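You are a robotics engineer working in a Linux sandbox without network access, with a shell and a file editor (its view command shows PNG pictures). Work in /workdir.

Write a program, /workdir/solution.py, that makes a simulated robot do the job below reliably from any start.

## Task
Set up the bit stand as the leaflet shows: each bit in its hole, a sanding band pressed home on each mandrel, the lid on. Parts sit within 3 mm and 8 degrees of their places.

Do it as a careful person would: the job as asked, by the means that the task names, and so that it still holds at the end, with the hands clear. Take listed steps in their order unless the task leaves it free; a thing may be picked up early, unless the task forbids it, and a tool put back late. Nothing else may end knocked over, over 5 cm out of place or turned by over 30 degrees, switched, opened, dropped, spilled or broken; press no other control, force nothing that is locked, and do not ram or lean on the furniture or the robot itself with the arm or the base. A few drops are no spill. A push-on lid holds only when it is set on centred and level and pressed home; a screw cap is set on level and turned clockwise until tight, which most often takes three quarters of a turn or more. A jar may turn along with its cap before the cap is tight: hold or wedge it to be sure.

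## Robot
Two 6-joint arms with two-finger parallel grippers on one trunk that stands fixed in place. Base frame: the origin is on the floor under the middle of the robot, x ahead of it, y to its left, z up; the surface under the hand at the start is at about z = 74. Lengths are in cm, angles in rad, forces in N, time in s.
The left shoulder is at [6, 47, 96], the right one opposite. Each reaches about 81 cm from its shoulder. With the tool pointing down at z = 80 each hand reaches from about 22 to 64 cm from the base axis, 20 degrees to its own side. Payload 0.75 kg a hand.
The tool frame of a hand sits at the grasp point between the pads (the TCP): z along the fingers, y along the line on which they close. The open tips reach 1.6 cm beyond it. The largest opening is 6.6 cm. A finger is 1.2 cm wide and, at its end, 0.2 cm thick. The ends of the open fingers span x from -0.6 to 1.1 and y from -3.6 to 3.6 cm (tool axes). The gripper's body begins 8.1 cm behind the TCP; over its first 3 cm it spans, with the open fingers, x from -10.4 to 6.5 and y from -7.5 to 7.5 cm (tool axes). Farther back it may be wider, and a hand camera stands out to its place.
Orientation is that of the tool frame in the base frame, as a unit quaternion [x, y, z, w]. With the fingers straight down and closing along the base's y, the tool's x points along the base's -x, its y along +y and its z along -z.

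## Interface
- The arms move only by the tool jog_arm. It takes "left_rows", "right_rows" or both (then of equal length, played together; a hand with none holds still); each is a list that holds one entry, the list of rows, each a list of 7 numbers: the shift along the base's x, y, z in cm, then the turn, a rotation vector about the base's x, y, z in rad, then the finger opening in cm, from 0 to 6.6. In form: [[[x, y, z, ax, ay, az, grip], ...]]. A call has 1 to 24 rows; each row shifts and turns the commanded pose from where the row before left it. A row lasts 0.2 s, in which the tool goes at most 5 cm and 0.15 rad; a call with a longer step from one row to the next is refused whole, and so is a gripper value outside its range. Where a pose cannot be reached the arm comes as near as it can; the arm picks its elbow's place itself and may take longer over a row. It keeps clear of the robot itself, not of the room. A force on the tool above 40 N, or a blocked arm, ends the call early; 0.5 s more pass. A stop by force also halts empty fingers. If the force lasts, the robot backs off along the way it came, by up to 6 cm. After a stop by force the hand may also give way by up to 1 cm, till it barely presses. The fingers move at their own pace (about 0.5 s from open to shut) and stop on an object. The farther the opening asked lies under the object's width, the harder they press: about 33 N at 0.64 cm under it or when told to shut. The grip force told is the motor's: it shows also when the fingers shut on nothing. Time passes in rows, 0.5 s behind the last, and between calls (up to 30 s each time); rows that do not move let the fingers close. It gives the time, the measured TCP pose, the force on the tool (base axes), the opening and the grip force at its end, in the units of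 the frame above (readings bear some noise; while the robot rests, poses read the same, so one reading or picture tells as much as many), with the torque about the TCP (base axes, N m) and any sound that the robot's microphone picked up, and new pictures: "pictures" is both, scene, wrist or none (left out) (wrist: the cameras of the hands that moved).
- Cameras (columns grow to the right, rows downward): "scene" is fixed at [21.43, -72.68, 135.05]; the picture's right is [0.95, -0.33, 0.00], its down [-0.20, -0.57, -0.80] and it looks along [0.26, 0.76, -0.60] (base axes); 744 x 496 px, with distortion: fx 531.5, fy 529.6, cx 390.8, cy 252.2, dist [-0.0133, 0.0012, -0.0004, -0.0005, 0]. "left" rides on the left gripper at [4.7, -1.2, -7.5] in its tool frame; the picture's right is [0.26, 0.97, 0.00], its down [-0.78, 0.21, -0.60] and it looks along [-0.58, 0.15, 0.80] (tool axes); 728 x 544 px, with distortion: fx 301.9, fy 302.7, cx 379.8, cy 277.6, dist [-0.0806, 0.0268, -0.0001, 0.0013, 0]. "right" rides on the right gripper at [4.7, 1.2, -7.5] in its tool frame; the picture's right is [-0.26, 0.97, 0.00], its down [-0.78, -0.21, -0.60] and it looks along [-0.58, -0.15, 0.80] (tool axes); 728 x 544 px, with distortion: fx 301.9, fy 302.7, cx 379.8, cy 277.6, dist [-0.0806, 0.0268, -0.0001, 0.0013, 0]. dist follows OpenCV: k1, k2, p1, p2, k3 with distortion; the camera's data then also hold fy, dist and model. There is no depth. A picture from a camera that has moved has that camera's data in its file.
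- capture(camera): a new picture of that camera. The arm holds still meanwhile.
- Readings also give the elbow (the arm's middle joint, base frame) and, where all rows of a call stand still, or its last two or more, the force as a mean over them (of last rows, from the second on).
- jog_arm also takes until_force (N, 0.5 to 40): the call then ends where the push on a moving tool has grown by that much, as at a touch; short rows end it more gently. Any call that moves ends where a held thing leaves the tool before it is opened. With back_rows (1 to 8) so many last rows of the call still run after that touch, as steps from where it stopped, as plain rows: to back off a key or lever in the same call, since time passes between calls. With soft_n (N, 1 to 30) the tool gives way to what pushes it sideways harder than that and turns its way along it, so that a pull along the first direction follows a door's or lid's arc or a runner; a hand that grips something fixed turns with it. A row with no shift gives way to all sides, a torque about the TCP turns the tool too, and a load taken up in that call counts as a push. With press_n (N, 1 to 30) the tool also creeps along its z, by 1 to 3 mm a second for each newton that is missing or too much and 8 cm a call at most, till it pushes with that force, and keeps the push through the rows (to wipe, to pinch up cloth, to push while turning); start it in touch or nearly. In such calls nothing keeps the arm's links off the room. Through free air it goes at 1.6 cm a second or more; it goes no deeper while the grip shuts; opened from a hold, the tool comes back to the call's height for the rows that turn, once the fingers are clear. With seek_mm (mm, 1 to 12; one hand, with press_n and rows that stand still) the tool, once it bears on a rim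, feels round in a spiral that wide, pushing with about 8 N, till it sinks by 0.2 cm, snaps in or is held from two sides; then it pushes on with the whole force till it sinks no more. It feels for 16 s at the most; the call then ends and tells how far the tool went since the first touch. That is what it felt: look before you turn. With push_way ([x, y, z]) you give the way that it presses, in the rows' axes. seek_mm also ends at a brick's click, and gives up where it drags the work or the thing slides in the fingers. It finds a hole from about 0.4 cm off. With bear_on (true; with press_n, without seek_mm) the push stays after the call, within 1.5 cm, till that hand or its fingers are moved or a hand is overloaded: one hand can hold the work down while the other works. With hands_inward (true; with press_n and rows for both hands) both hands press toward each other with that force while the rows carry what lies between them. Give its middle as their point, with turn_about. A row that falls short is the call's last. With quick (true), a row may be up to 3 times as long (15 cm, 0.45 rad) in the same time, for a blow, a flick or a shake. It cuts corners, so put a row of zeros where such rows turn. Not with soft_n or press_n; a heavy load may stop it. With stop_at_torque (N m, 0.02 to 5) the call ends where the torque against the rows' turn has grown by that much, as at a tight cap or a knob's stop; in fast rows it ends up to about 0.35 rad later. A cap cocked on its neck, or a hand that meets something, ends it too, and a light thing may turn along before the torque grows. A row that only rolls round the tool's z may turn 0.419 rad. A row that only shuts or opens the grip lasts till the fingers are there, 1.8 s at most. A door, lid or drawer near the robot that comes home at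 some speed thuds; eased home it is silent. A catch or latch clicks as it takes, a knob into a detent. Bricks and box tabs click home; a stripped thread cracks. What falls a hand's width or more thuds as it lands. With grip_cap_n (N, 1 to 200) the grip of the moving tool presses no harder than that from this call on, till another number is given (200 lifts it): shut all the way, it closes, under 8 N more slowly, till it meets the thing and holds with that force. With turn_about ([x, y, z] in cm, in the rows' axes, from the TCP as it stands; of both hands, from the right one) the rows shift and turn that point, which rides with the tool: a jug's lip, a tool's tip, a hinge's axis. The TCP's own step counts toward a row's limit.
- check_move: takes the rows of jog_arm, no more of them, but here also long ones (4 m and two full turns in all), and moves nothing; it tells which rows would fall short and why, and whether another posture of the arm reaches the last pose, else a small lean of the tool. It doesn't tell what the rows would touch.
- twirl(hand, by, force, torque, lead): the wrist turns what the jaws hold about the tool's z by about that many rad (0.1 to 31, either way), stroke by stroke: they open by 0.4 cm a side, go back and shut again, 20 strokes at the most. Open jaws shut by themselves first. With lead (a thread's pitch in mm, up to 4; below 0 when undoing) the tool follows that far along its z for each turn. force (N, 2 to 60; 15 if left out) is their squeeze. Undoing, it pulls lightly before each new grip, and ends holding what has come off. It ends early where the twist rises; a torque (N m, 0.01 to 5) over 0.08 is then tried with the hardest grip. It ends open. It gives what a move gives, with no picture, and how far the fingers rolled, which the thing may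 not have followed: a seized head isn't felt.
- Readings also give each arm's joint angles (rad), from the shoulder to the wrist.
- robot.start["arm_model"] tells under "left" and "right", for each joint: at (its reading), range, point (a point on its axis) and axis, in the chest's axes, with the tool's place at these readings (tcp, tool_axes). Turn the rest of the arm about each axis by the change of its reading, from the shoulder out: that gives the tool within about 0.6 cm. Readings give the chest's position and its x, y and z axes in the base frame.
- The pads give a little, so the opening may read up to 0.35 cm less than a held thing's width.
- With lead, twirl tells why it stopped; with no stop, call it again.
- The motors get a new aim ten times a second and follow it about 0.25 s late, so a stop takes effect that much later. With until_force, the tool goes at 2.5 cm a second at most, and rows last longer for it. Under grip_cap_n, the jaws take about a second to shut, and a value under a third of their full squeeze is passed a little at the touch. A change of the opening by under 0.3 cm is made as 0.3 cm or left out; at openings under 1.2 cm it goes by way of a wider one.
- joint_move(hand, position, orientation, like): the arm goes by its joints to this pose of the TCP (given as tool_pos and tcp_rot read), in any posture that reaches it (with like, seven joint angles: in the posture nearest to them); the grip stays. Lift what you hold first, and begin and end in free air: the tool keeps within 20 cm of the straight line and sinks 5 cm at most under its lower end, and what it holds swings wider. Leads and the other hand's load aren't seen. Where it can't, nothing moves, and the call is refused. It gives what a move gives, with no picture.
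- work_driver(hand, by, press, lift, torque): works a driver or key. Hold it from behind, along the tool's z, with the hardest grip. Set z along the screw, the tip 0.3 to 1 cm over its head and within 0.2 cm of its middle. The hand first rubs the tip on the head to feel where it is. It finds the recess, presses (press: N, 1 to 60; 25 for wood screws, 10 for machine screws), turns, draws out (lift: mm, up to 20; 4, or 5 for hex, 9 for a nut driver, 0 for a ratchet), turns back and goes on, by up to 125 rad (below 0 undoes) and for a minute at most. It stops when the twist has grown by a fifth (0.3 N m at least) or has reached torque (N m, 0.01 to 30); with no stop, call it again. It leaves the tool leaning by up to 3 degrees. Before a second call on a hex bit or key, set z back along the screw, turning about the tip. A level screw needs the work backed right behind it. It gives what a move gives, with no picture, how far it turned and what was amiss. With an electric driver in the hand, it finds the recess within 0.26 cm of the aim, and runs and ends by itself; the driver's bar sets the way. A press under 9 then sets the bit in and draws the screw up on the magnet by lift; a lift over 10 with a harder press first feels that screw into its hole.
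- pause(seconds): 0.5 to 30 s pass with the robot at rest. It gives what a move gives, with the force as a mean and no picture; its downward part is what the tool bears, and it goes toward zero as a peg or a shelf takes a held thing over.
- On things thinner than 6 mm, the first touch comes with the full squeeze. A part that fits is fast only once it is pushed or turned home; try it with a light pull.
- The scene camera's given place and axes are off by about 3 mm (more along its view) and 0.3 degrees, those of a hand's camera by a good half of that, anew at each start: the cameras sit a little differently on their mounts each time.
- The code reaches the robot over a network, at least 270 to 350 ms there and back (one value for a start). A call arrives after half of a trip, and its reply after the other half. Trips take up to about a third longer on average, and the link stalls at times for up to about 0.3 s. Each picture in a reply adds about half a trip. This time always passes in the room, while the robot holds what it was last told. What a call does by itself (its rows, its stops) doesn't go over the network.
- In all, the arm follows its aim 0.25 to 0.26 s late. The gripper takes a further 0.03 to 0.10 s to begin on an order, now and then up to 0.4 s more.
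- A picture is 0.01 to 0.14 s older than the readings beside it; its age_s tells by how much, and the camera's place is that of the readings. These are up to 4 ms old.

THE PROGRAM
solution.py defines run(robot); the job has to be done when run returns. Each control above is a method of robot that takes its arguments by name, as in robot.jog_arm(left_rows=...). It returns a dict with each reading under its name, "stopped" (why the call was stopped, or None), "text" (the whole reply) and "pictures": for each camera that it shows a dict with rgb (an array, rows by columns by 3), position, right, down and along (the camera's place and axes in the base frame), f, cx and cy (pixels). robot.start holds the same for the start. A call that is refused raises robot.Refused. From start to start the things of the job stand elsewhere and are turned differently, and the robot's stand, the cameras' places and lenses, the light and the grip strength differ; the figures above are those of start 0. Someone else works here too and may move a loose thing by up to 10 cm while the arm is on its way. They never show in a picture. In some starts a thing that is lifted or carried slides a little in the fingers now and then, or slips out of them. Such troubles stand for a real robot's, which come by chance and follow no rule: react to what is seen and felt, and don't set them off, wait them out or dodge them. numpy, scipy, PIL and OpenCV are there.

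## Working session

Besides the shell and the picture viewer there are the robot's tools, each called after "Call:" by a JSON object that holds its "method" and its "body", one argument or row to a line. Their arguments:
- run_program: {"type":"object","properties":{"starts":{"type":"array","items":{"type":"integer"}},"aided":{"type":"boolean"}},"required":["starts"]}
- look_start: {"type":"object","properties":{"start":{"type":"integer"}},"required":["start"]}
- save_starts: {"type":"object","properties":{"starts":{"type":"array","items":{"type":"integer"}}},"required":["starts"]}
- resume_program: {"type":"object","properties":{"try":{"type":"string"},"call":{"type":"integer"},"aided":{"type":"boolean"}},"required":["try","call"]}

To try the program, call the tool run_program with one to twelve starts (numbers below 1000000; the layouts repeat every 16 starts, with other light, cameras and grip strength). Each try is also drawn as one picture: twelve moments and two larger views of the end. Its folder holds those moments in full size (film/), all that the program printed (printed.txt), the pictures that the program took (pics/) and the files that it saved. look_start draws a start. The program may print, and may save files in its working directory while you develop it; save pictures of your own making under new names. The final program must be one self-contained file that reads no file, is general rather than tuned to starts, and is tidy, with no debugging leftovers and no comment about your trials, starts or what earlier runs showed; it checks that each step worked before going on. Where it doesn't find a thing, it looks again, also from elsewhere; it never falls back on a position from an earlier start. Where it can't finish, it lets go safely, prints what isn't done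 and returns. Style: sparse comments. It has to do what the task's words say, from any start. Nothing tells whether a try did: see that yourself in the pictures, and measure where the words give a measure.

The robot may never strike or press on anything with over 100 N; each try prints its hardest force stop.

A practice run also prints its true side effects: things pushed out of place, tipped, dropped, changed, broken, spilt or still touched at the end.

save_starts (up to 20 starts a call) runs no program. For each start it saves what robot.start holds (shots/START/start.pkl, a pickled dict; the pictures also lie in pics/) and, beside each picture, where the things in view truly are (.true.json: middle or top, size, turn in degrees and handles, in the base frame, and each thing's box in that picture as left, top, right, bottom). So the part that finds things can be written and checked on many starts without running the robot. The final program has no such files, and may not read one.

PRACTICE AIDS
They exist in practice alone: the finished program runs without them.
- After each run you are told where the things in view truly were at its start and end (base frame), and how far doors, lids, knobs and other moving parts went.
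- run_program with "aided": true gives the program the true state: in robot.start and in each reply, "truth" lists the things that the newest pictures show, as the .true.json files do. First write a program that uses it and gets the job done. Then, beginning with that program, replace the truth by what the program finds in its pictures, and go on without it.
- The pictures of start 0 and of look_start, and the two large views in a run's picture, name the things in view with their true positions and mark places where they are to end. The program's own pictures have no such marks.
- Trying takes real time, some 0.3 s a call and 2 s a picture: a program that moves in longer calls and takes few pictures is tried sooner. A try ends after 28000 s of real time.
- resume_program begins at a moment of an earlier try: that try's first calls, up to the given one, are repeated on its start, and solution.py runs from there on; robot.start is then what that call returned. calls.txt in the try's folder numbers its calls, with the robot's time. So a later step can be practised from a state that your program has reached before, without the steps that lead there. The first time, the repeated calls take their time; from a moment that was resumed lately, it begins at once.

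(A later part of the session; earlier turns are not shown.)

```bash
cd /workdir && sed -n 1130,1660p core.py
```

```text
    def room(self, p, R, opening, blocks):
        """The room that a hand at a pose has to spare."""
        points, need = hand_cloud(round(opening, 1))
        points = points @ R.T + p
        room = np.minimum(points[:, 2] - TABLE + 0.3, self.margin(points)) - need
        low = points[:, 2] < TABLE + 12
        if low.any():
            room[low] = np.minimum(room[low], np.maximum(*self.gaps(points[low], blocks)).min(1) - need[low])
        return room.min()

    @staticmethod
    def cloud(arm, p, R):
        """Points over the hand, what it holds, the forearm and the space that the forearm rises through."""
        points = hand_cloud(round(arm.grip, 1))[0]
        if arm.held:
            points = np.vstack([points, arm.held.shape(UP).V[::3] @ arm.held.R.T + arm.held.t])
        elbow, wrist = arm.forward(arm.inverse(p, R))[2][2:4]
        return np.vstack([points @ R.T + p] + [wrist + share * (elbow - wrist) + SLEEVE for share in np.arange(0.15, 0.9, 0.1)])

    def park(self, arm, polite=False):
        self.travel(arm, np.array([27, -32 * arm.sign, 99.0]), stance(0.4 * arm.sign, 0.1), polite)

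    def travel(self, arm, p, R, polite=True):
        """Goes up, across by the joints and down again to a pose, clear of the things and the other hand."""
        q0, q1 = arm.inverse(arm.aim_p, arm.aim_R), arm.command(p, R)
        end, end_R = arm.forward(q1)[:2]
        n = int(max(norm(end - arm.aim_p) / 2.5, np.abs(q1 - q0).max() / 0.09)) + 2
        shares = (1 - np.cos(np.pi * np.arange(n + 1) / n)) / 4 + np.arange(n + 1) / n / 2
        blocks, poses, heights = self.blocks(), [], []
        floor = TABLE + 4 * (norm((end - arm.aim_p)[:2]) > 4)
        other = self.other(arm)
        theirs = cKDTree(self.cloud(other, *other.pose()))
        berth = min(3.0, theirs.query(self.cloud(arm, *arm.pose()))[0].min() - 1.0) if other.held else 4.5
        for share in shares:
            q = q0 + share * (q1 - q0)
            points = self.cloud(arm, *arm.forward(q + arm.offsets)[:2])
            side, over = self.gaps(points, blocks)
            lowest = min(np.where(side < 2, over, 99).min(initial=99), points[:, 2].min() - floor)
            via, via_R = arm.forward(q)[:2]
            rise = max(3.0 - lowest, 0, arm.aim_p[2] + share * (end[2] + 2.5 - arm.aim_p[2]) - via[2])
            via[0] -= max(0, beyond_wall(points + rise * UP).max())
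            poses.append((via, via_R))
            heights.append(via[2] + rise)
            if polite and share > 0 and theirs.query(points[::2] + rise * UP)[0].min() < berth:
                if other.held:
                    raise Blocked(f'the {arm.side} hand cannot get past the other')
                self.park(other)
                return self.travel(arm, p, R, False)
        for k, (via, _) in enumerate(poses):
            via[2] = max(h - 0.7 * max(abs(j - k) - 1, 0) for j, h in enumerate(heights))
        steps = int((poses[-1][0][2] - end[2]) / 1.5) + 1
        down = [(poses[-1][0] + (end - poses[-1][0]) * k / steps, end_R) for k in range(steps + 1)]
        arm.bias = np.zeros(3)
        stopped = arm.send(arm.rows_through(poses[:1] + poses + down))
        if stopped:
            raise Trouble(f'the {arm.side} arm was stopped on its way: {stopped}')
        at, at_R = arm.pose()
        if norm(at - p) > 2.2 or norm(rotvec(at_R @ R.T)) > 0.12:
            arm.aim_p, arm.aim_R = arm.aim_p + at - p, at_R @ R.T @ arm.aim_R
            if polite is None:
                raise Trouble(f'the {arm.side} arm does not get there')
            self.travel(arm, p, R, None)
        arm.tare()

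    def look(self, *arms):
        """A view from each of these hands, with both hands masked out."""
        views = []
        for arm, picture in zip(arms, self.link.pictures(arms)):
            view = View(picture, *arm.camera(*arm.pose()), arm.gain)
            fingers, other = Shape(finger_pieces(arm.width())), self.other(arm)
            (p, R), hand = other.pose(), hand_shape(other.width())
            view.arm, view.fingers = arm, arm.lens.cover(fingers, fingers.V)
            view.hidden = view.cover(hand, hand.V @ R.T + p, 3, view.fingers.copy())
            views.append(view)
        return views

    @staticmethod
    def peer(view, arm):
        """Lifts the mask over a hand, so that only what lies behind its fingers is hidden."""
        p, R = arm.pose()
        view.hidden = view.fingers * (view.arm is not arm)
        view.solids = [ConvexHull(V @ R.T + p).equations - [0, 0, 0, 0.02 if view.arm is arm else 0.05]
                       for V, _, _ in finger_pieces(arm.width())]

    def clear_of(self, view, thing):
        """The view with all that stands in front of a thing masked out."""
        if thing.kind in FOOTPRINT:
            return view.masked([t for t in self.things if t.kind not in FOOTPRINT])
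        far = norm(thing.at(1) - view.o)
        return view.masked([t for t in self.things if t is not thing and t.kind not in FOOTPRINT
                            and norm(t.at(1) - view.o) < far])

    def register(self, view, thing, search=0, learn=False):
        """Corrects a view and its hand's position by a flat thing in it. Tells whether the thing was there."""
        count = len([s for s in self.calibration.sights if s.arm is view.arm])
        sigma = LOOSE if count < 4 else ROUGH if count < 8 else NUDGED if search else KNOWN
        sight = Sight(self.clear_of(view, thing), thing, search, sigma)
        if not sight.good():
            return not search and self.register(view, thing, 12)
        if learn:
            self.calibration.add(view.arm, sight)
        t, R = thing.pose()
        view.R, view.o = R @ sight.R.T @ view.R, R @ sight.R.T @ (view.o - sight.t) + t
        arm = view.arm
        arm.bias = arm.bias + view.o + view.R @ arm.cam_R.T @ (TIP - arm.cam_p) - arm.point(TIP)
        return True

    @staticmethod
    def align(view, thing, sigma):
        """Corrects a view and its hand's position by a small thing in it. Gives the share of the outline that was found."""
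        x, score = thing.offset(view, sigma)
        view.o, view.arm.bias = view.o - x, view.arm.bias - x
        return score

    def viewpoints(self, arm, target, distances, over=(False,)):
        """Reachable poses that show a point beside the fingers, each with its line of sight and distance."""
        for turned, tilt, flip in itertools.product(np.arange(-0.9, 0.91, 0.225), np.arange(0, 1.1, 0.15), over):
            R = stance(arm.heading(target) + turned, tilt, flip)
            for ray, distance in itertools.product(arm.lens.rays(SPOTS) @ R.T, distances):
                p = target - distance * ray - R @ arm.cam_p
                if ray[2] < -0.35 and arm.ease(p, R) > 0.5:
                    yield p, R, ray, distance

    def vantage(self, arm, target, merit, distances=(22, 26), over=(False,), avoid=None):
        """Goes to the free viewpoint of most merit. The other hand stays, or will be, at the points to avoid."""
        blocks, theirs = self.blocks(), None if avoid is None else cKDTree(avoid)
        for p, R, ray, distance in sorted(self.viewpoints(arm, target, distances, over), key=lambda c: self.whim() - merit(*c)):
            if self.room(p, R, arm.grip, blocks) < 2:
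                continue
            if theirs is None or (theirs.query(self.cloud(arm, p, R))[0].min() > 3.5
                                  and theirs.query(target - np.arange(3, distance)[:, None] * ray)[0].min() > 1.2):
                with contextlib.suppress(Blocked):
                    return self.travel(arm, p, R)
        raise Blocked(f'the {arm.side} hand finds no place to look from')

    def view_from(self, arm, target, distances, aside, slant):
        best = unit(rz(arm.heading(target) + aside) @ [slant, 0, -1])
        self.vantage(arm, target, lambda p, R, ray, distance: ray @ best - 0.002 * distance, distances)

    def view_from_above(self, arm, target, distances=(24, 28), aside=0.0):
        self.view_from(arm, target, distances, aside, 0.4)
        return self.look(arm)[0]

    def identify(self, view, kind):
        """A sight of the base, the board or the tray, wherever it is in the view."""
        sights = [Sight(view, guess, 24, LOOSE) for guess in find_flat(view, kind)]
        if kind == 'base':
            sights = [s for s in sights if label_shown(view, s.t, s.R) > 0.08]
        if kind == 'tray':
            sights = [s for s in sights if pegs_shown(view, s.t, s.R) > 1]
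        sights = [s for s in sights if s.good() and abs(s.t[2] - TABLE) < 3.5 and s.R[2, 2] > 0.98]
        return max(sights, key=lambda s: s.score, default=None)

    def find(self, kind, arm, places):
        """Looks for a flat thing at one place after another."""
        for k, place in enumerate(places):
            view = self.view_from_above(arm, np.array([*place, TABLE + 1.5]), (27, 32), 0.6 * (k % 3 - 1) * (k > 0))
            sight = self.identify(view.masked([a.held for a in self.arms if a.held]), kind)
            if sight:
                if getattr(self, kind) is None:
                    setattr(self, kind, sight.thing)
                    self.things.append(sight.thing)
                thing = sight.thing = getattr(self, kind)
                if kind == 'board' and np.cos(thing.yaw() - bearing(sight.R[:, 0])) < 0:
                    sight.R = sight.R @ rz(np.pi)
                self.calibration.add(arm, sight)
                return thing
        raise Trouble(f'the {kind} is not to be seen')

    def refind(self, thing, arm):
        return self.find(thing.kind, arm, thing.at(0)[:2] + np.array([(0, 0), (-4, 8), (-4, -8), (4, 0), (-8, 0)]))

    def ground(self, view, uv, height):
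        """Where a pixel's ray is at a height over whatever lies under it, and the flat thing there."""
        tops = [(block, flat) for flat in (self.base, self.board, self.tray) if flat
                for block in list(flat.blocks())[:1 if flat is self.tray else 2]]
        for block, flat in sorted(tops, key=lambda c: -c[0][6]):
            point = view.on_plane(uv, block[6] + height)
            if self.gaps(point, np.array([block]))[0] < 0:
                return point[0], flat
        return view.on_plane(uv, TABLE + height)[0], None

    def spot_band(self, view, colour):
        """The band of a colour, be it lying, standing or on a mandrel."""
        guesses = {}
        for patch, middle in patches(view, colour):
            places = [(*self.ground(view, middle, BAND_LENGTH / 2 if axis[2] else BAND_RADIUS), axis)
                      for axis in [UP] + [rz(a)[:, 0] for a in np.arange(0, np.pi, np.pi / 12)]]
            for mandrel in (t for t in self.things if t.kind == 'mandrel' and t.on('base')):
                point = view.on_plane(middle, mandrel.at(FLANGE + BAND_LENGTH / 2)[2])[0]
                places += [(point, mandrel, UP)] * bool(norm(point - mandrel.at(FLANGE + BAND_LENGTH / 2)) < 0.7)
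            for point, carrier, axis in places:
                if NEAR - 3 < point[0] < FAR + 3 and abs(point[1]) < SIDE and norm(point - view.o) < 50:
                    band = Thing('band', point - axis * BAND_LENGTH / 2, swing(UP, axis), carrier, colour)
                    guesses.setdefault((band.stands(), band.on('mandrel')), []).append((overlap(view, *band.model(view.o), patch), band))
        best = []
        for alike in guesses.values():
            share, band = max(alike, key=lambda g: g[0])
            if share > 0.35:
                band.score, depth = band.trace(view, 0.2, (4, 3, 2, 1.5, 1.5))
                best.append((band.score + share - 0.2 * abs(depth) - 0.1 * band.stands() + 0.2 * band.on('mandrel'), band))
        return max(best, key=lambda f: f[0], default=(0, None))[1]

    def spot_bit(self, view, kind):
        lost = [t.middle() for t in self.things if t.kind == kind and not t.sunk]
        view, found = view.masked([t for t in self.things if t.kind not in FOOTPRINT and (t.sunk or t.kind != kind)]), []
        for pixel, yaw, mark in bit_marks(view, kind):
            point, flat = self.ground(view, pixel, 0.4)
            for way in (yaw, yaw + np.pi) if NEAR - 4 < point[0] < FAR and self.margin(point) > 0 else ():
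                bit = lying_bit(kind, point - 0.4 * UP, way, flat)
                score, depth = bit.trace(view, 0.2, (4, 3, 2, 1.5, 1.5))
                bit.score = ((score + mark - 0.1 * abs(depth)) * min(bit.exposure(view) + 0.2, 1) + likeness(view, bit)
                             - (0.2 if self.margin(point) > 3.5 else 0.5))
                if bit.score > 0.55:
                    found.append((bit.score - 0.03 * min((norm(bit.middle() - p) for p in lost), default=0), bit))
        return max(found, key=lambda f: f[0], default=(0, None))[1]

    def spot_lid(self, view):
        def locate(middle):
            t, flat = self.ground(view, middle, KNOB_TOP - 0.6)
            return np.r_[t[:2], TABLE + TRAY * (flat is self.tray)]

        t = spot_knob(view, locate)
        yaw, plainly = (0, 0) if t is None else lid_yaw(view, t)
        if plainly < 0.003:
            return None
        lid = Thing('lid', t, rz(yaw))
        lid.score = 1.0
        return lid

    def spot(self, view, name):
        return self.spot_lid(view) if name == 'lid' else self.spot_bit(view, name) if name in HEADS else self.spot_band(view, name)

    def nearest(self, point):
        return min(self.arms, key=lambda arm: norm(point - arm.shoulder))

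    def search(self, names, first=(), barren=()):
        """Looks over the table until these loose things are all found, though not at the barren points."""
        for k, place in enumerate(list(first) + 2 * SEARCH):
            missing = [name for name in names if name not in self.loose]
            if not missing:
                return
            target = np.array([*place[:2], TABLE + 1])
            aside = 0.6 * (k >= len(first) + len(SEARCH)) * (-1) ** k
            try:
                view = self.view_from_above(self.nearest(target), target, (26, 30, 35), aside)
            except Blocked:
                continue
            for name in missing:
                thing = self.spot(view, name)
                if thing and all(norm(thing.middle() - point) > 2 for point in barren):
                    self.loose[name] = thing
                    self.things.append(thing)
        missing = [name for name in names if name not in self.loose]
        if missing:
            raise Trouble(f'not to be seen: {", ".join(missing)}')

    def study(self, name):
        """Takes a close look at a loose thing, and searches for it if it is not there."""
        barren = []
        for k, aside in enumerate((0, 0.7, -0.7, 0.3, -0.3)):
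            self.search([name])
            old = self.loose.pop(name)
            point = old.at(KNOB_TOP) if name == 'lid' else old.middle()
            thing = self.spot(self.view_from_above(self.nearest(point), point, (18, 21, 24, 28), aside), name)
            self.things.remove(old)
            if thing is None:
                barren += [point] * (k > 0 and name in HEADS)
                self.search([name], point[:2] + np.array([(0, 0), (-3, 7), (-3, -7), (-9, 0), (5, 0)]), barren)
                continue
            self.loose[name] = thing
            self.things.append(thing)
            if old.keyed and not thing.keyed and abs(thing.axis() @ old.axis()) > 0.7:
                thing.keyed = True
                if thing.axis() @ old.axis() < 0:
                    thing.flip()
            if thing.score > 0.7 - 0.05 * k and norm(thing.middle() - old.middle()) < 5:
                if thing.on('mandrel'):
                    thing.put(thing.carrier.at(FLANGE), thing.carrier.pose()[1], thing.carrier)
                    del self.loose[name]
                return thing
        raise Trouble(f'the {name} is not to be seen well')

    def survey(self):
        self.find('tray', self.right, [(48, -24), (46, -14), (46, -34), (54, -24), (42, -24), (46, -6)])
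        for arm, aside in ((self.right, -0.6), (self.left, 0), (self.left, -0.6)):
            with contextlib.suppress(Trouble):
                self.register(self.view_from_above(arm, self.tray.at(0), (22, 26, 30, 34), aside), self.tray, 24, True)
        self.find('board', self.left, [(51, 31), (48, 22), (48, 40), (44, 31), (56, 31)])
        views = []
        for aside in (0, -0.5, 0.5, 0.2):
            view = self.view_from_above(self.left, self.board.at(3), (22, 25), aside)
            views += [view] if self.register(view, self.board, 14, True) else []
            kinds = name_bits(views, self.board)
            if kinds and len(views) > 1:
                break
        else:
            raise Trouble('the bits are not to be seen')
        for kind, slot in zip(kinds, SLOTS):
            self.things.append(Thing(kind, UP))
            self.things[-1].plant(self.board, slot)
        self.search(['lid'] + BAND_ORDER)
        self.surveyed = True

    def calibrate(self):
        """Looks at the base from unlike postures, so that each arm's offsets show."""
        self.park(self.right)
        self.find('base', self.left, [(50, 7), (48, 16), (48, -3), (54, 7), (40, 7)])
        self.refind(self.base, self.right)
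        for arm, count in ((self.right, 3), (self.left, 7), (self.right, 4)):
            for _ in range(count):
                used = np.array([s.q + arm.offsets for s in self.calibration.sights if s.arm is arm])
                novelty = lambda p, R, ray, d: (norm((arm.inverse(p, R) - used) * [2, 1, 1, 1, 1, 0.4]).min()
                                                - 0.02 * d - 3 * max(ray[2] + 0.65, 0))
                self.vantage(arm, self.base.at(2), novelty, (19, 24) if len(used) > 2 else (25,), (False, True))
                if not self.register(self.look(arm)[0], self.base, 40 if len(used) < 4 else 16, True):
                    self.refind(self.base, arm)


# ---------------------------------------------------------------- picking and placing

GRIP_HEIGHT = {'mandrel': 3.1, 'flame': 3.1, 'carbide': 3.15, 'polisher': 2.9, 'brush': 3.5, 'band': 0.75, 'lid': 5.15}
GIRTH = {'mandrel': 0.36, 'flame': 0.34, 'carbide': 0.4, 'polisher': 0.55, 'brush': 0.55, 'band': 0.62, 'lid': 1.4}
STAGES = [(x, y) for x in (33, 37, 41, 45) for y in range(-32, 33, 4)]
CORNERS = np.array([[0.85, 0, 1.58], [-0.14, 0, 1.53]])
HEELS = {False: (np.array([1.02, 0, 0.7]), 0.193), True: (np.array([-0.45, 0, 0.68]), 0.35)}


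def foot_first(thing, t, R):
    """A held thing's frame in the tool's axes. Until a band has been tried, either end can be its foot."""
    if not thing.keyed and R[2, 2] > 0:
        return t + BAND_LENGTH * R[:, 2], R @ np.diag([1.0, -1, -1])
    return t, R


class Grasp:
    """A tool orientation, and a point on the thing's axis that a point of the tool is to meet."""

    def __init__(self, arm, thing, R, height, on_tool, opening, cost, skew=0.0):
        self.arm, self.thing, self.opening, self.cost, self.skew = arm, thing, opening, cost, skew
        self.height, self.on_tool = height, np.array(on_tool, float)
        self.planned, self.staged = (R, thing.yaw()), False

    def R(self):
        R, yaw = self.planned
        return R if self.thing.stands() else rz(wrap(self.thing.yaw() - yaw, np.pi)) @ R

    def point(self):
        return self.thing.at(self.height)

    def p(self):
        return self.point() - self.R() @ self.on_tool

    def in_hand(self):
        t, R = self.thing.pose()
        return foot_first(self.thing, (t - self.p()) @ self.R(), self.R().T @ R)


class Planner(Scene):
    def grasps(self, arm, thing):
        if thing.stands():
            inverted = thing.axis()[2] < 0
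            height, best = (0.5, 0.8) if inverted else (GRIP_HEIGHT[thing.kind], 0.5)
            for turned, tilt in itertools.product(np.arange(-1.05, 1.06, 0.15), np.arange(0.2, 1.0, 0.08)):
                yield Grasp(arm, thing, stance(arm.heading(thing.at(0)) + turned, tilt, inverted), height, [0.42 - 0.12 * inverted, 0, 1.55],
                            3.2 if thing.kind == 'lid' else 2.0, 0.2 * abs(turned) + 0.6 * abs(tilt - best))
            return
        for quarter, skew, tilt in itertools.product(range(4), (0, -0.35, 0.35), np.arange(0.06, 0.93, 0.06)):
            endwise = quarter % 2
            if skew and (endwise or not thing.colour):
                continue
            if thing.colour:
                height, level = BAND_LENGTH / 2, BAND_RADIUS
            else:
                height = LENGTH[thing.kind] / 2 if endwise else GRIP_HEIGHT[thing.kind] + 0.2
                level = REST[thing.kind][0] + REST[thing.kind][1] * height
            azimuth = thing.yaw() + quarter * np.pi / 2 + skew
            R = stance(azimuth, tilt)
            middle = rz(azimuth) @ [0.5 - 0.42 * tilt, 0, level - 0.03]
            for opening in (1.9, 1.4):
                yield Grasp(arm, thing, R, height, CORNERS[0] + middle @ R, opening + (LENGTH[thing.kind] - 0.76) * endwise,
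                            (0.5 if thing.colour else 1.5) * endwise + 1.9 - opening + 0.3 * abs(tilt - 0.6) + 3 * abs(skew), skew)

    def placings(self, arm, thing, t, R, goal, spare):
        """Hand poses that stand a thing, held at t and R, on a goal; each with its cost."""
        S = swing(R[:, 2], UP)
        straight = arm.heading(goal) - bearing(S[:, 2])
        turns = straight + np.arange(-0.9, 0.91, 0.15)
        if thing.kind == 'lid':
            turns = self.base.yaw() - bearing((S @ R)[:, 0]) + np.array([0, np.pi])
        for angle in turns if S[2, 2] < -0.5 - 0.12 * spare else ():
            tool = rz(angle) @ S
            ease = min(arm.ease(goal + h * UP - tool @ t, tool) for h in (0, 4))
            if ease > 0.4 * spare - 0.3:
                yield 1 - ease + 0.25 * abs(wrap(angle - straight)) + self.whim(), goal - tool @ t, tool

    def best_placing(self, arm, thing, t, R, goal, blocks, spare=0):
        """With spare, it leaves a margin for a hold that turns out otherwise than planned."""
        best = None
        for cost, p, tool in sorted(self.placings(arm, thing, t, R, goal, spare), key=lambda c: c[0]):
            if best and cost > best[0]:
                break
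            room = self.room(p, tool, 1.6, blocks)
            cost += 2 * max(0.25 - room, 0)
            if room > 0.15 * spare - 0.15 and (best is None or cost < best[0]):
                best = cost, p, tool
        return best

    def feasible(self, thing, arms):
        """The grasps that are in reach and have room, cheapest first."""
        blocks = self.blocks([thing, thing.carrier] if thing.on('mandrel') else [thing])
        options = [(g.cost + 1 - ease + self.whim(), g) for arm in arms for g in self.grasps(arm, thing)
                   for ease in [min(arm.ease(g.p() + h * UP, g.R()) for h in (0, 4))] if ease > 0]
        return ((cost, g) for cost, g in sorted(options, key=lambda c: c[0]) if self.room(g.p(), g.R(), g.opening, blocks) > 0)

    def plan(self, thing, goal, without=()):
        """The cheapest grasp that one hand can both take and set down on the goal, with its cost."""
        blocks, best, known = self.blocks([thing, *without]), (np.inf, None), {}
        for cost, grasp in self.feasible(thing, self.arms):
            if cost > best[0]:
                break
            t, R = grasp.in_hand()
            key = grasp.arm, *np.round(R[:, 2] if thing.kind != 'lid' else R.ravel(), 2)
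            if key not in known:
                known[key] = self.best_placing(grasp.arm, thing, t, R, goal, blocks, 1)
            if known[key] and cost + known[key][0] < best[0]:
                best = cost + known[key][0], grasp
        return best

    def stagings(self, arm, thing, t, R, up):
        """Hand poses that lay a held thing on the bare table, easiest first; each with the thing as it then lies.
        up is the tool's direction that was up when it took the thing. Without it, the thing is stood on its foot."""
        axis = R[:, 2]
        S = swing(axis, UP)
        if up is not None and (thing.kind in HEADS or axis @ up < 0.7):
            S = swing(up - 0.3 * UP - (up - 0.3 * UP) @ axis * axis, UP)
        V = thing.shape(UP).V @ R.T + t
        height = TABLE - (np.vstack([V, CORNERS]) @ S[2]).min()
        blocks, options = self.blocks([thing]), []
        for spot, turned in itertools.product(STAGES, np.arange(-1.5, 1.6, 0.3)):
            tool = rz(arm.heading(np.r_[spot, 0]) + turned - bearing(S[:, 2])) @ S
            p = np.r_[spot - (tool @ t)[:2], height]
            ease = min(arm.ease(p + h * UP, tool) for h in (0, 4))
            if ease > 0.2:
                options.append((1 - ease + 0.1 * abs(turned) + 0.01 * norm(spot - thing.at(0)[:2]), p, tool))
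        for _, p, tool in sorted(options, key=lambda c: c[0]):
            points = V[::2] @ tool.T + p
            if self.gaps(points, blocks)[0].min() > 2.5 and points[:, 0].min() > NEAR and self.room(p, tool, 2.4, blocks) > 0:
                laid = copy.copy(thing)
                laid.put(p + tool @ t, tool @ R, None)
                yield p, tool, laid

    def best_staging(self, arm, thing, t, R, up, goal, without):
        """A staging from which the thing can well be brought to the goal, with its cost."""
        best = np.inf, None
        for p, tool, laid in itertools.islice(self.stagings(arm, thing, t, R, up), 0, 300, 3):
            cost = self.plan(laid, goal, [thing, *without])[0]
            if cost < best[0]:
                best = cost, (p, tool)
            if cost < 0.35:
                break
        return best

    def choose(self, thing, goal, without):
        """A grasp that leads to the goal, directly or by way of a staging."""
        cost, grasp = self.plan(thing, goal, without)
        if cost < 1.0:
            return grasp
        for _, other in itertools.islice(self.feasible(thing, self.arms), 0, 24, 4):
            if self.best_staging(other.arm, thing, *other.in_hand(), other.R()[2], goal, without)[0] < cost - 0.4:
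                other.staged = True
                return other
        if grasp is None:
            raise Trouble(f'no hand can get at the {thing}')
        return grasp


class Handler(Planner):
    def sight_before_grasp(self, grasp, first):
        arm, thing = grasp.arm, grasp.thing
        view = self.look(arm)[0]
        if thing.on('mandrel'):
            score = self.align(self.clear_of(view, thing), thing, 0.15)
        elif thing.sunk:
            if not self.register(view, thing.carrier, 14 * first, first):
                raise Trouble(f'the {thing.carrier} has moved')
            self.peer(view, arm)
            thing.plant(thing.carrier, thing.hole)
            shift, score = thing.offset(self.clear_of(view, thing), 0.1)
            thing.put(thing.at(0) + shift, thing.pose()[1], thing.carrier)
        elif thing.kind == 'lid':
            if first:
                seen = spot_knob(view, lambda middle: view.on_plane(middle, thing.at(KNOB_TOP - 0.6)[2])[0] - (KNOB_TOP - 0.6) * UP)
                if seen is None or norm(seen - thing.at(0)) > 2:
                    raise Trouble('the lid is not where it was')
                thing.put(seen, thing.pose()[1], None)
            t, score = fit_knob(view, thing.at(0), 0.15)
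            thing.put(t, thing.pose()[1], None)
        else:
            if first:
                seen = thing.colour and self.spot_band(view, thing.colour)
                if seen and norm(seen.middle() - thing.middle()) < 1.8:
                    thing.move_over(seen.middle())
                else:
                    thing.follow(view, 27)
                thing.trace(view, 0.15)
                self.align(view, thing, 0.4)
            thing.follow(view, 12)
            score = thing.trace(view, 0.15)[0]
        if score < (0.5 if thing.colour and not thing.stands() else 0.3):
            raise Trouble(f'the {thing} is not where it was')

    def settle(self, grasp):
        """Sets the open fingers down round a lying thing. The touch tells how high the hand truly is."""
        arm = grasp.arm
        for _ in range(4):
            if not arm.sink(grasp.on_tool, grasp.point() - 1.0 * UP, 4.0, step=0.2):
                arm.bias[2] += np.clip(grasp.point()[2] - arm.point(grasp.on_tool)[2], -0.25, 1)
            self.sight_before_grasp(grasp, False)
            miss = grasp.point() - arm.point(grasp.on_tool)
            if norm(miss) < 0.22:
                return
            arm.rise(1.2)
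        raise Trouble(f'the fingers do not get round the {grasp.thing}')

    def straddle(self, grasp):
        """Lowers the open fingers round a standing thing. One that stands in a hole must not be pushed aside as they shut."""
        arm, thing = grasp.arm, grasp.thing
        for k in range(4):
            arm.sink(grasp.on_tool, grasp.point(), step=0.2)
```

```bash
cd /workdir && sed -n 1660,2200p core.py
```

```text
            arm.sink(grasp.on_tool, grasp.point(), step=0.2)
            if thing.sunk:
                self.sight_before_grasp(grasp, False)
            arm.centre(grasp.on_tool, grasp.point())
            if norm(grasp.point() - arm.point(grasp.on_tool)) < 0.22 + 0.04 * k:
                return
            arm.rise(1.4)
        raise Trouble(f'the fingers do not get round the {thing}')

    def approach(self, grasp):
        arm, thing = grasp.arm, grasp.thing
        arm.grip = grasp.opening
        self.travel(arm, grasp.p() + 4.5 * UP, grasp.R())
        self.sight_before_grasp(grasp, True)
        S = grasp.R() @ arm.pose()[1].T
        if norm(rotvec(S)) > 0.04:
            arm.swivel(S, grasp.on_tool)
            arm.rise(0)
        over = (thing.model()[1][:, 2].max() + 0.4 - grasp.point()[2] if thing.stands() else 1.1) * UP
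        arm.sink(grasp.on_tool, grasp.point() + over, step=0.3)
        self.sight_before_grasp(grasp, False)
        if thing.stands():
            self.straddle(grasp)
        else:
            self.settle(grasp)

    def pick(self, grasp):
        arm, thing = grasp.arm, grasp.thing
        self.approach(grasp)
        for force in (8, 8) if grasp.opening > 4 else (24,) if 0.5 < GIRTH[thing.kind] < 1 else (12, 12, 200):
            width = arm.set_grip(0, grip_cap_n=force)
        if width < GIRTH[thing.kind] or self.link.reply['stopped']:
            arm.set_grip(grasp.opening)
            arm.lift(3)
            raise Trouble(f'the fingers got no good hold of the {thing}')
        before = copy.copy(thing)
        thing.put(*thing.pose(), arm)
        if grasp.skew:
            S = swing(thing.R[:, 2], thing.R[:, 2] * [1, 0, 1])
            thing.t, thing.R = thing.t + grasp.height * (thing.R - S @ thing.R)[:, 2], S @ thing.R
        thing.t[1] -= (thing.t + thing.R[:, 2] * grasp.height)[1]
        thing.t, thing.R = foot_first(thing, thing.t, thing.R)
        thing.sunk, arm.held, arm.taken, arm.up, arm.setbacks = 0.0, thing, (thing.t, thing.R), arm.pose()[1][2], 0
        if self.loose.get(thing.name) is thing:
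            del self.loose[thing.name]
        self.draw_out(arm, before)

    def draw_out(self, arm, before):
        """Lifts what has just been grasped, and puts it back if its holder comes along."""
        thing, start = arm.held, arm.point(TIP)
        if before.on('mandrel'):
            self.watch(arm, before.carrier.at(FLANGE))
            arm.lift(1.05, 0.3)
            stuck = self.has_risen(before.carrier, self.other(arm), (arm.point(TIP) - start)[2], thing)
            if not stuck:
                arm.climb(start + 2.2 * UP, 0.3)
        else:
            arm.lift(*(0.8, 0.35) if before.sunk else (2.2,))
            stuck = before.sunk and not all(self.work_loose(arm, before.carrier, start + h * UP) for h in (0.8, 2.2))
        self.check_hold(arm)
        if stuck:
            arm.sink(TIP, start + 0.15 * UP)
            self.release(arm)
            vars(thing).update(vars(before))
            arm.lift(3)
            raise Trouble(f'the {before.carrier} came up with the {thing}')

    def work_loose(self, arm, holder, goal):
        """Draws a bit up to a goal, and rocks it while its holder hangs on. Tells whether the holder stayed down."""
        bias = arm.bias
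        for k in range(4):
            if k:
                arm.rock(arm.held.t + arm.held.R[:, 2])
            arm.climb(goal)
            down = self.register(self.look(arm)[0], holder, 24 * (k > 0)) and bias[2] - arm.bias[2] < 0.35
            arm.bias = bias
            self.check_hold(arm)
            if down:
                return True
        return False

    def has_risen(self, mandrel, watcher, height, band):
        view = self.look(watcher)[0]
        self.register(view, self.base, 12)
        view, scores = self.clear_of(view, mandrel).masked([band]), []
        for rise in (0, height / 2, height):
            probe = copy.copy(mandrel)
            probe.t, probe.sunk = probe.t + rise * UP, probe.sunk - rise
            scores.append(probe.refine([view], [0.02, 0.02, 0.01 + 0.15 * rise, 0.02, 0.02, 0], 0.8, reaches=(3, 2, 1.5)))
        return max(scores[1:]) > scores[0] + 0.05

    @staticmethod
    def check_hold(arm):
        if arm.width() < 0.15:
            raise Trouble(f'the {arm.held} has slipped out of the fingers')

    def release(self, arm):
        arm.set_grip(min(max(arm.width() + 1.1, 1.6), WIDE))
        arm.held = None

    def set_aside(self, arm, goal, without):
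        thing = arm.held
        holds = (thing.t, thing.R, arm.up), (*arm.taken, arm.up), (thing.t, thing.R, None)
        pose = (self.best_staging(arm, thing, *holds[0], goal, without)[1]
                or next((staging for hold in holds for staging in self.stagings(arm, thing, *hold)), ())[:2])
        if not pose:
            raise Trouble(f'there is no place to lay the {thing} down')
        p, R = pose
        self.travel(arm, p + 2 * UP, R)
        arm.sink(np.zeros(3), p - UP, 3.5, 0.25)
        thing.put(*thing.pose(), None)
        self.loose[thing.name] = thing
        self.release(arm)
        arm.lift(3)

    def watch(self, arm, point):
        """Brings the other hand's camera to where it sees, from the side, what a hand does at a point."""
        p, R = arm.pose()
        avoid = np.vstack([self.cloud(arm, p + h * UP, R) for h in (-3, 0, 3)])
        watcher, holes = self.other(arm), np.array([self.base.at(hole, DECK) for hole in BACK_ROW + FRONT_ROW])

        def merit(p, S, ray, distance):
            shown = (np.abs(watcher.lens.pix((holes - p) @ S) - [364, 130]) < [320, 110]).all(1).mean()
            return abs(ray @ R[:, 1]) + 0.6 * shown - 0.025 * distance - 3 * max(0.5 + ray[2], 0)

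        self.vantage(watcher, point, merit, (19, 21, 23, 26, 30), avoid=avoid)

    @staticmethod
    def measure_band(arm, views):
        """Finds by its colour how a held band has slid and turned between the fingers, then fits its outline."""
        band, (t, R), (p, S) = arm.held, arm.taken, arm.pose()
        slides = box(np.linspace(-0.8, 0.4, 13), [0], np.linspace(-0.6, 0.6, 9))
        middles, best = t + R[:, 2] * BAND_LENGTH / 2 + slides, []
        band.t, band.R = t, R
        for angle in np.linspace(-0.7, 0.7, 15):
            axes = np.tile(S @ ry(angle) @ R[:, 2], (len(slides), 1))
            merit = sum(colour_match(view, band, p + middles @ S.T, axes) for view in views) - 0.1 * norm(slides)
            best.append((merit.max() - 0.3 * abs(angle), middles[merit.argmax()], ry(angle) @ R))
        _, middle, band.R = max(best, key=lambda b: b[0])
        band.t = middle - band.R[:, 2] * BAND_LENGTH / 2
        return band.refine(views, [0.12, 0.03, 0.12, 0.03, 0.06, 0.03], BAND_LENGTH / 2, S, (4, 3, 2, 1.5, 1.5))

    @staticmethod
    def measure_bit(arm, views):
        """Fits a held bit where it last was, and from other guesses if it has slid."""
        thing, (t, R), fits = arm.held, arm.taken, []
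        pivot = GRIP_HEIGHT[thing.kind]
        slides = [(t + pivot * R[:, 2] + (slid - pivot) * ry(angle) @ R[:, 2], ry(angle) @ R)
                  for angle, slid in itertools.product((0, -0.2, 0.2, -0.45, 0.45), (0, -0.3, 0.3))]
        for thing.t, thing.R in [(thing.t, thing.R)] * 2 + slides:
            score = thing.refine(views, [0.15, 0.03, 0.15, 0.04, 0.1, 0.04], pivot, arm.pose()[1],
                                 (8, 6, 4, 3, 2, 1.5) if fits else (4, 3, 2, 1.5))
            turned = thing.R[:, 2] - R[:, 2]
            fits.append((score - 0.25 * norm(turned) - 0.15 * norm(thing.t - t + pivot * turned) - 0.04 * (len(fits) > 1),
                         score, thing.t, thing.R))
            if len(fits) > 1 and max(f[1] for f in fits) > 0.75:
                break
        _, thing.score, thing.t, thing.R = max(fits, key=lambda f: f[0])
        return thing.score

    def both_views(self, arm, search):
        """Views of the base from a hand that holds something and from the other. The first may show too little of it."""
        views = self.look(arm, self.other(arm))
        self.check_hold(arm)
        if not self.register(views[1], self.base, search):
            raise Trouble('the base is not where it was')
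        self.register(views[0], self.base, search)
        return views

    def inspect(self, arm, search=0, mandrel=None):
        """Measures the held thing, and a mandrel under it, against the base with both cameras."""
        thing, views = arm.held, self.both_views(arm, search)
        t, R = self.base.pose()
        for view in views:
            self.peer(view, arm)
            view.solids.append(ConvexHull(slab(7.15, 3.75, (0, DECK - 0.05)) @ R.T + t).equations)
        own, side = (self.clear_of(v, thing) for v in views)
        score = (self.measure_band if thing.colour else self.measure_bit)(arm, [own, side])
        if thing.colour and thing.exposure(side) > 0.3:
            score = min(score, copy.copy(thing).refine([side], np.zeros(6), 0, reaches=[1.5]))
        if score < 0.25:
            raise Trouble(f'the two cameras do not agree about the {thing}')
        if mandrel:
            mandrel.plant(self.base, mandrel.hole)
            views = [self.clear_of(v, mandrel).masked([thing]) for v in views]
            mandrel.score = mandrel.refine(views, [0.01, 0.01, 0.005, 0.015, 0.015, 0], 0.8, reaches=(3, 2, 1.5, 1.5))
            if mandrel.score < 0.5:
                mandrel.plant(self.base, mandrel.hole)
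        return score

    def carry(self, arm, goal, over, without=()):
        """Takes the held thing to a height over its goal, and has the other hand watch."""
        thing = arm.held
        _, p, R = self.best_placing(arm, thing, thing.t, thing.R, goal, self.blocks(without))
        self.travel(arm, p + over * UP, R)
        self.watch(arm, goal + (over - 1.5) * UP)

    def line_up(self, arm, goal, mandrel=None):
        """Brings the held thing upright over a goal, and measures it there."""
        thing = arm.held
        for _ in range(5):
            if thing.axis()[2] < np.cos(0.04):
                S = swing(thing.axis(), UP)
                R = S @ arm.pose()[1]
                if thing.axis()[2] < np.cos(0.3) or arm.ease(goal() - R @ thing.t, R) < -0.4:
                    raise Trouble(f'the {thing} has turned in the fingers')
                arm.swivel(S, thing.t)
                arm.rise(max(goal()[2] + 2.2 - thing.at(0)[2], 0))
            arm.sink(thing.t, goal() + 1.3 * UP)
            self.inspect(arm, 0, mandrel)
            if thing.axis()[2] > np.cos(0.05) and norm((thing.at(0) - goal())[:2]) < 0.35:
                return
            arm.rise(0.8)

    def insert(self, arm, hole):
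        thing = arm.held
        mouth = lambda: self.base.at(hole, DECK)
        self.carry(arm, mouth() - 1.2 * UP, 3.7)
        self.inspect(arm, 12)
        for k in range(6):
            self.line_up(arm, mouth)
            arm.sink(thing.t, mouth() + 0.25 * UP)
            if norm((thing.at(0) - mouth())[:2]) < 0.12 + 0.01 * k:
                arm.sink(thing.t, mouth() - 0.5 * UP)
                self.inspect(arm)
                off = thing.at(0) - mouth()
                if off[2] < -0.25 and norm(off[:2]) < -0.6 * off[2]:
                    break
            arm.rise(2.0)
        else:
            raise Trouble(f'the {thing} does not go into its hole')
        arm.sink(thing.t, mouth() - (BORE_DEPTH - 0.4) * UP, 8)
        self.release(arm)
        thing.plant(self.base, hole)
        arm.lift(2.0)

    def sleeve(self, arm, mandrel):
        band = arm.held
        top = lambda: mandrel.at(LENGTH['mandrel'])
        self.carry(arm, mandrel.at(FLANGE - 0.15), 3.9, [mandrel])
        self.inspect(arm, 12, mandrel)
        if mandrel.score < 0.4 and not arm.setbacks:
            raise Trouble(f'no mandrel is to be seen under the {band}')
        for _ in range(4):
            self.line_up(arm, top, mandrel)
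            if arm.sink(band.t, top() - 0.55 * UP, 3.0, 0.12, 14):
                break
            arm.rise(2.0)
        else:
            raise Trouble(f'the {band} does not go onto its mandrel')
        arm.sink(band.t, top() - 1.0 * UP, 5.0)
        self.release(arm)
        band.put(mandrel.at(FLANGE), mandrel.pose()[1], mandrel)
        arm.lift(2.5)

    def measure_lid(self, arm, search=0):
        """Measures the lid while it is high enough for its edges not to be taken for the base's."""
        lid, views = arm.held, self.both_views(arm, search)
        lid.score = lid.refine(views, [0.15, 0.15, 0.15, 0.04, 0.04, 0.04], GRIP_HEIGHT['lid'], reaches=(24, 16, 12, 8, 6, 4, 3, 2, 1.5))
        return lid.score

    def squaring(self, lid):
        """The turn that makes the lid level and square with the base."""
        S = swing(lid.axis(), UP)
        return rz(wrap(self.base.yaw() - bearing(S @ lid.pose()[1][:, 0]), np.pi)) @ S

    def cover(self, arm):
        lid = arm.held
        seat = lambda height=0.0: self.base.at(SEAT + height)
        self.carry(arm, seat(), 5.5)
        for k in range(8):
            self.measure_lid(arm, 12)
            for _ in range(3):
                if norm(rotvec(self.squaring(lid))) > 0.012:
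                    arm.swivel(self.squaring(lid), lid.t)
                    arm.rise(seat(5.5)[2] - lid.at(0)[2])
            arm.sink(lid.t, seat(4.0), steer=lambda: self.squaring(lid))
            self.measure_lid(arm)
            arm.sink(lid.t, seat(1.1), steer=lambda: self.squaring(lid))
            if arm.sink(lid.t, seat(0.35), 3.5, 0.12, 20, lambda: self.squaring(lid)):
                break
            arm.rise(4.5)
        else:
            raise Trouble('the lid does not go over the deck')
        arm.sink(lid.t, seat(-0.5), 4.0)
        arm.press(lid.t + GRIP_HEIGHT['lid'] * lid.R[:, 2], 12)
        self.release(arm)
        lid.put(seat(), self.base.pose()[1], self.base)
        arm.lift(3)

    def press_band(self, band):
        """Presses on a seated band with the flat of the shut fingers."""
        top, blocks, options = band.at(BAND_LENGTH), self.blocks([band, band.carrier]), []
        for arm, over, slope, turned in itertools.product(self.arms, HEELS, np.arange(0.2, 0.5, 0.04), np.arange(-1.2, 1.21, 0.15)):
            heel, taper = HEELS[over]
            R = stance(arm.heading(top) + turned, np.pi / 2 - slope - taper, over)
            ease = min(arm.ease(top + h * UP - R @ heel, R) for h in (0, 4))
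            if ease > 0.2:
                options.append((4 * slope - ease + 0.2 * abs(turned) + 0.01 * norm(arm.point(TIP) - top) + 0.2 * over + self.whim(), arm, heel, R))
        for _, arm, heel, R in sorted(options, key=lambda c: c[0]):
            if self.room(top - R @ heel, R, 0, blocks) > 0.3:
                break
        else:
            raise Trouble(f'there is no room to press the {band}')
        arm.grip = 0
        self.travel(arm, top + 3 * UP - R @ heel, R)
        for height in (1.2, -0.5):
            view = self.look(arm)[0]
            found, view = self.register(view, self.base, 12), self.clear_of(view, band)
            if not (self.align(view, band, 0.15) > 0.5 if band.exposure(view) > 0.4 else found):
                raise Trouble(f'the {band} is not where it was')
            arm.sink(heel, band.at(BAND_LENGTH) + height * UP, 3.0, 0.2)
        arm.press(heel, 21)
        miss = arm.point(heel) - band.at(BAND_LENGTH)
        arm.lift(3)
        if not self.link.snapped and (miss[2] < -0.6 or norm(miss[:2]) > 0.5):
            raise Trouble(f'the fingers slid off the {band}')


# ---------------------------------------------------------------- the job

PLAN = ([('mandrel', hole) for hole in BACK_ROW] + list(zip(BAND_ORDER, BACK_ROW)) + list(zip(BIT_ORDER, FRONT_ROW))
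        + [('lid', None)])


class Job(Handler):
    def __init__(self, robot):
        super().__init__(robot)
        self.done, self.checked, self.fast, self.wanted = {}, set(), set(), None

    def source(self, name):
        """The thing to work on next: a held or a loose one before one that stands in a holder."""
        free = [t for t in self.things if t.name == name and t not in self.done.values()]
        for thing in free:
            if thing.carrier in self.arms:
                return thing
        stock = sorted((t for t in free if t.sunk or t.on('mandrel')), key=lambda t: t.on('board'))
        return stock[0] if stock and name not in self.loose else self.study(name)

    def fetch(self, thing, goal, without=()):
        """Gets a thing into a hand that can set it on the goal, and gives that hand."""
        for _ in range(4):
            arm, staged = thing.carrier, False
            if arm not in self.arms:
                self.wanted = thing
                grasp = self.choose(thing, goal, without)
                self.pick(grasp)
                arm, staged = grasp.arm, grasp.staged
            if not staged and self.best_placing(arm, thing, thing.t, thing.R, goal, self.blocks(without)):
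                return arm
            self.set_aside(arm, goal, without)
            thing = self.source(thing.name)
        raise Trouble(f'no hand gets a fit hold of the {thing}')

    def shown(self, thing, view):
        """Whether a view shows a thing at its place on the stand."""
        view, probe = self.clear_of(view, thing), copy.copy(thing)
        if thing.kind == 'lid':
            t, score = fit_knob(view, thing.at(0), 0.15)
            return score > 0.55 and norm(np.cross(t - thing.at(0), unit(thing.at(KNOB_TOP) - view.o))) < 0.25
        sigma = [0.1, 0.1, 0.06, 0.03, 0.03, 0] if thing.colour else [0.02, 0.02, 0.02, 0.03, 0.03, 0]
        score = probe.refine([view], sigma, 0.8, reaches=(4, 3, 2, 1.5))
        if thing.exposure(view) < 0.4 or norm(probe.middle() - thing.middle()) > 0.35:
            return False
        if thing.colour:
            return score > 0.6 and tinted(view, thing.colour)[view.cover(*probe.model(), 0) > view.hidden].mean() > 0.35
        return score > 0.5

    def confirm(self, thing, holder=None):
        """Looks whether a thing is in its place on the stand or another holder: first as the hands are, then from elsewhere."""
        holder = holder or self.base
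        point = thing.at(KNOB_TOP) if thing.kind == 'lid' else thing.middle()
        free = sorted((arm for arm in self.arms if not arm.held), key=lambda arm: norm(point - arm.shoulder))
        near = [arm for arm in free if norm(arm.point(TIP) - point) < 22]
        if near and any(self.register(view, holder) and self.shown(thing, view) for view in self.look(*near)):
            return True
        for aside in (0.5, -0.5, 0):
            self.view_from(free[0], point, (19, 22, 26), aside, 1.0)
            view = self.look(free[0])[0]
            if not self.register(view, holder, 12):
                self.refind(holder, free[0])
            elif self.shown(thing, view):
                return True
        return False

    def mislay(self, thing):
        """Notes that a thing is not where it should be, and so lies about somewhere near."""
        self.done = {step: t for step, t in self.done.items() if t is not thing}
        thing.put(np.r_[thing.at(0)[:2], TABLE], ry(np.pi / 2) if thing.kind != 'lid' else rz(thing.yaw()), None)
        thing.sunk, thing.keyed = 0.0, thing.kind != 'band'
        self.loose[thing.name] = thing

    def expect(self, thing):
        if not self.confirm(thing):
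            self.mislay(thing)
            raise Trouble(f'the {thing} is not in its place')

    def find_standing(self, bit):
        """Looks whether a loose bit has dropped into an empty hole near it."""
        for holder, holes in ((self.base, BACK_ROW + FRONT_ROW), (self.board, SLOTS)):
            holes = [hole for hole in holes if norm(holder.at(hole, 0) - bit.at(0)) < 2.5
                     and not any(t.sunk and t.carrier is holder and t.hole == hole for t in self.things)]
            for hole in holes:
                lying = copy.copy(bit)
                bit.plant(holder, hole)
                if self.confirm(bit, holder):
                    del self.loose[bit.name]
                    return
                vars(bit).update(vars(lying))

    def put_bit(self, kind, hole):
        bit = self.source(kind)
        if not (bit.on('base') and bit.sunk and bit.hole == hole):
            arm = self.fetch(bit, self.base.at(hole, DECK - 1.2))
            bit = arm.held
            self.insert(arm, hole)
        return bit

    def put_band(self, colour, hole):
        mandrel = self.done['mandrel', hole]
        for _ in range(8):
            band = self.source(colour)
            if band.carrier is not mandrel or band.axis()[2] < 0:
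                arm = self.fetch(band, mandrel.at(FLANGE - 0.15), [mandrel])
                band = arm.held
                if arm.setbacks:
                    self.expect(mandrel)
                self.sleeve(arm, mandrel)
                if not self.confirm(band):
                    self.mislay(band)
                continue
            if not self.link.snapped and colour not in self.fast:
                self.press_band(band)
            if self.link.snapped or colour in self.fast:
                self.fast.add(colour)
                self.link.snapped = False
                return band
            band.flip()  # it only snaps on with one end first
            band.keyed = True
        raise Trouble(f'the {colour} band does not go home')

    def put_lid(self):
        arm = self.fetch(self.source('lid'), self.base.at(SEAT))
        lid = arm.held
        self.cover(arm)
        return lid

    def do(self, step):
        name, hole = step
        for arm in self.arms:
            if arm.held and (arm.held.name != name or arm.setbacks > 1 + (name in HEADS)):
                self.set_aside(arm, self.base.at(DECK + 1), [])
        self.done[step] = (self.put_lid() if name == 'lid' else self.put_band(name, hole) if name in BAND_ORDER
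                           else self.put_bit(name, hole))

    def advance(self):
        """Checks the last step's result, or all of them before the lid goes on, and does the next step."""
        step = next((step for step in PLAN if step not in self.done), None)
        for thing in self.done.values():
            if thing not in self.checked:
                self.expect(thing)
                self.checked.add(thing)
        if step:
            self.do(step)
            self.checked.discard(self.done[step])
            if len(self.done) == len(PLAN) - 1:
                self.checked -= {t for t in self.done.values() if t.kind != 'mandrel'}
        return step

    def recover(self):
        """Gets the hands clear, and finds out anew where the holders are."""
        for arm in self.arms:
            if arm.held and arm.width() < 0.15:
                self.mislay(arm.held)
                arm.held = None
            if arm.point(TIP)[2] < TABLE + 9:
                arm.lift(4)
            if arm.held:
                arm.setbacks += 1
                self.park(arm, True)
        free = [arm for arm in self.arms if not arm.held]
        if self.surveyed:
            self.refind(self.base, free[0])
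            if self.left in free and any(t.on('board') or t.kind in HEADS and not t.sunk for t in self.things):
                self.refind(self.board, self.left)
            if self.right in free and self.loose:
                with contextlib.suppress(Trouble):
                    self.refind(self.tray, self.right)
            for thing in self.things:
                doubtful = thing.on('mandrel') or thing.sunk and thing is self.wanted
                if doubtful and thing not in self.done.values() and not self.confirm(thing, thing.carrier if thing.sunk else None):
                    self.mislay(thing)
                if thing.kind in HEADS and self.loose.get(thing.name) is thing:
                    self.find_standing(thing)

    def attempt(self, action):
        for k in range(8):
            try:
                self.unrest = 0.08 * k
                if k:
                    self.recover()
                return action()
            except Trouble as trouble:
                print(f'Trying again: {trouble}.')
                last = trouble
        raise last

    def work(self):
        self.attempt(self.calibrate)
        self.attempt(self.survey)
        for _ in range(len(PLAN) + 8):
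            if not self.attempt(self.advance):
                return

    def leave(self):
        """Sets down what is still held, and takes the hands away."""
        for arm in self.arms:
            with contextlib.suppress(Trouble):
                if arm.point(TIP)[2] < TABLE + 9:
                    arm.lift(4)
                if arm.held and arm.width() > 0.15:
                    self.set_aside(arm, self.base.at(DECK), [])
        for arm in self.arms:
            with contextlib.suppress(Trouble):
                self.park(arm)


def run(robot):
    job = Job(robot)
    try:
        job.work()
    except Trouble as trouble:
        print(f'Stopping: {trouble}.')
    job.leave()
    undone = [name for name, hole in PLAN if job.done.get((name, hole)) not in job.checked]
    print(f'Not done: {", ".join(undone)}.' if undone else 'The bit stand is set up.')
```

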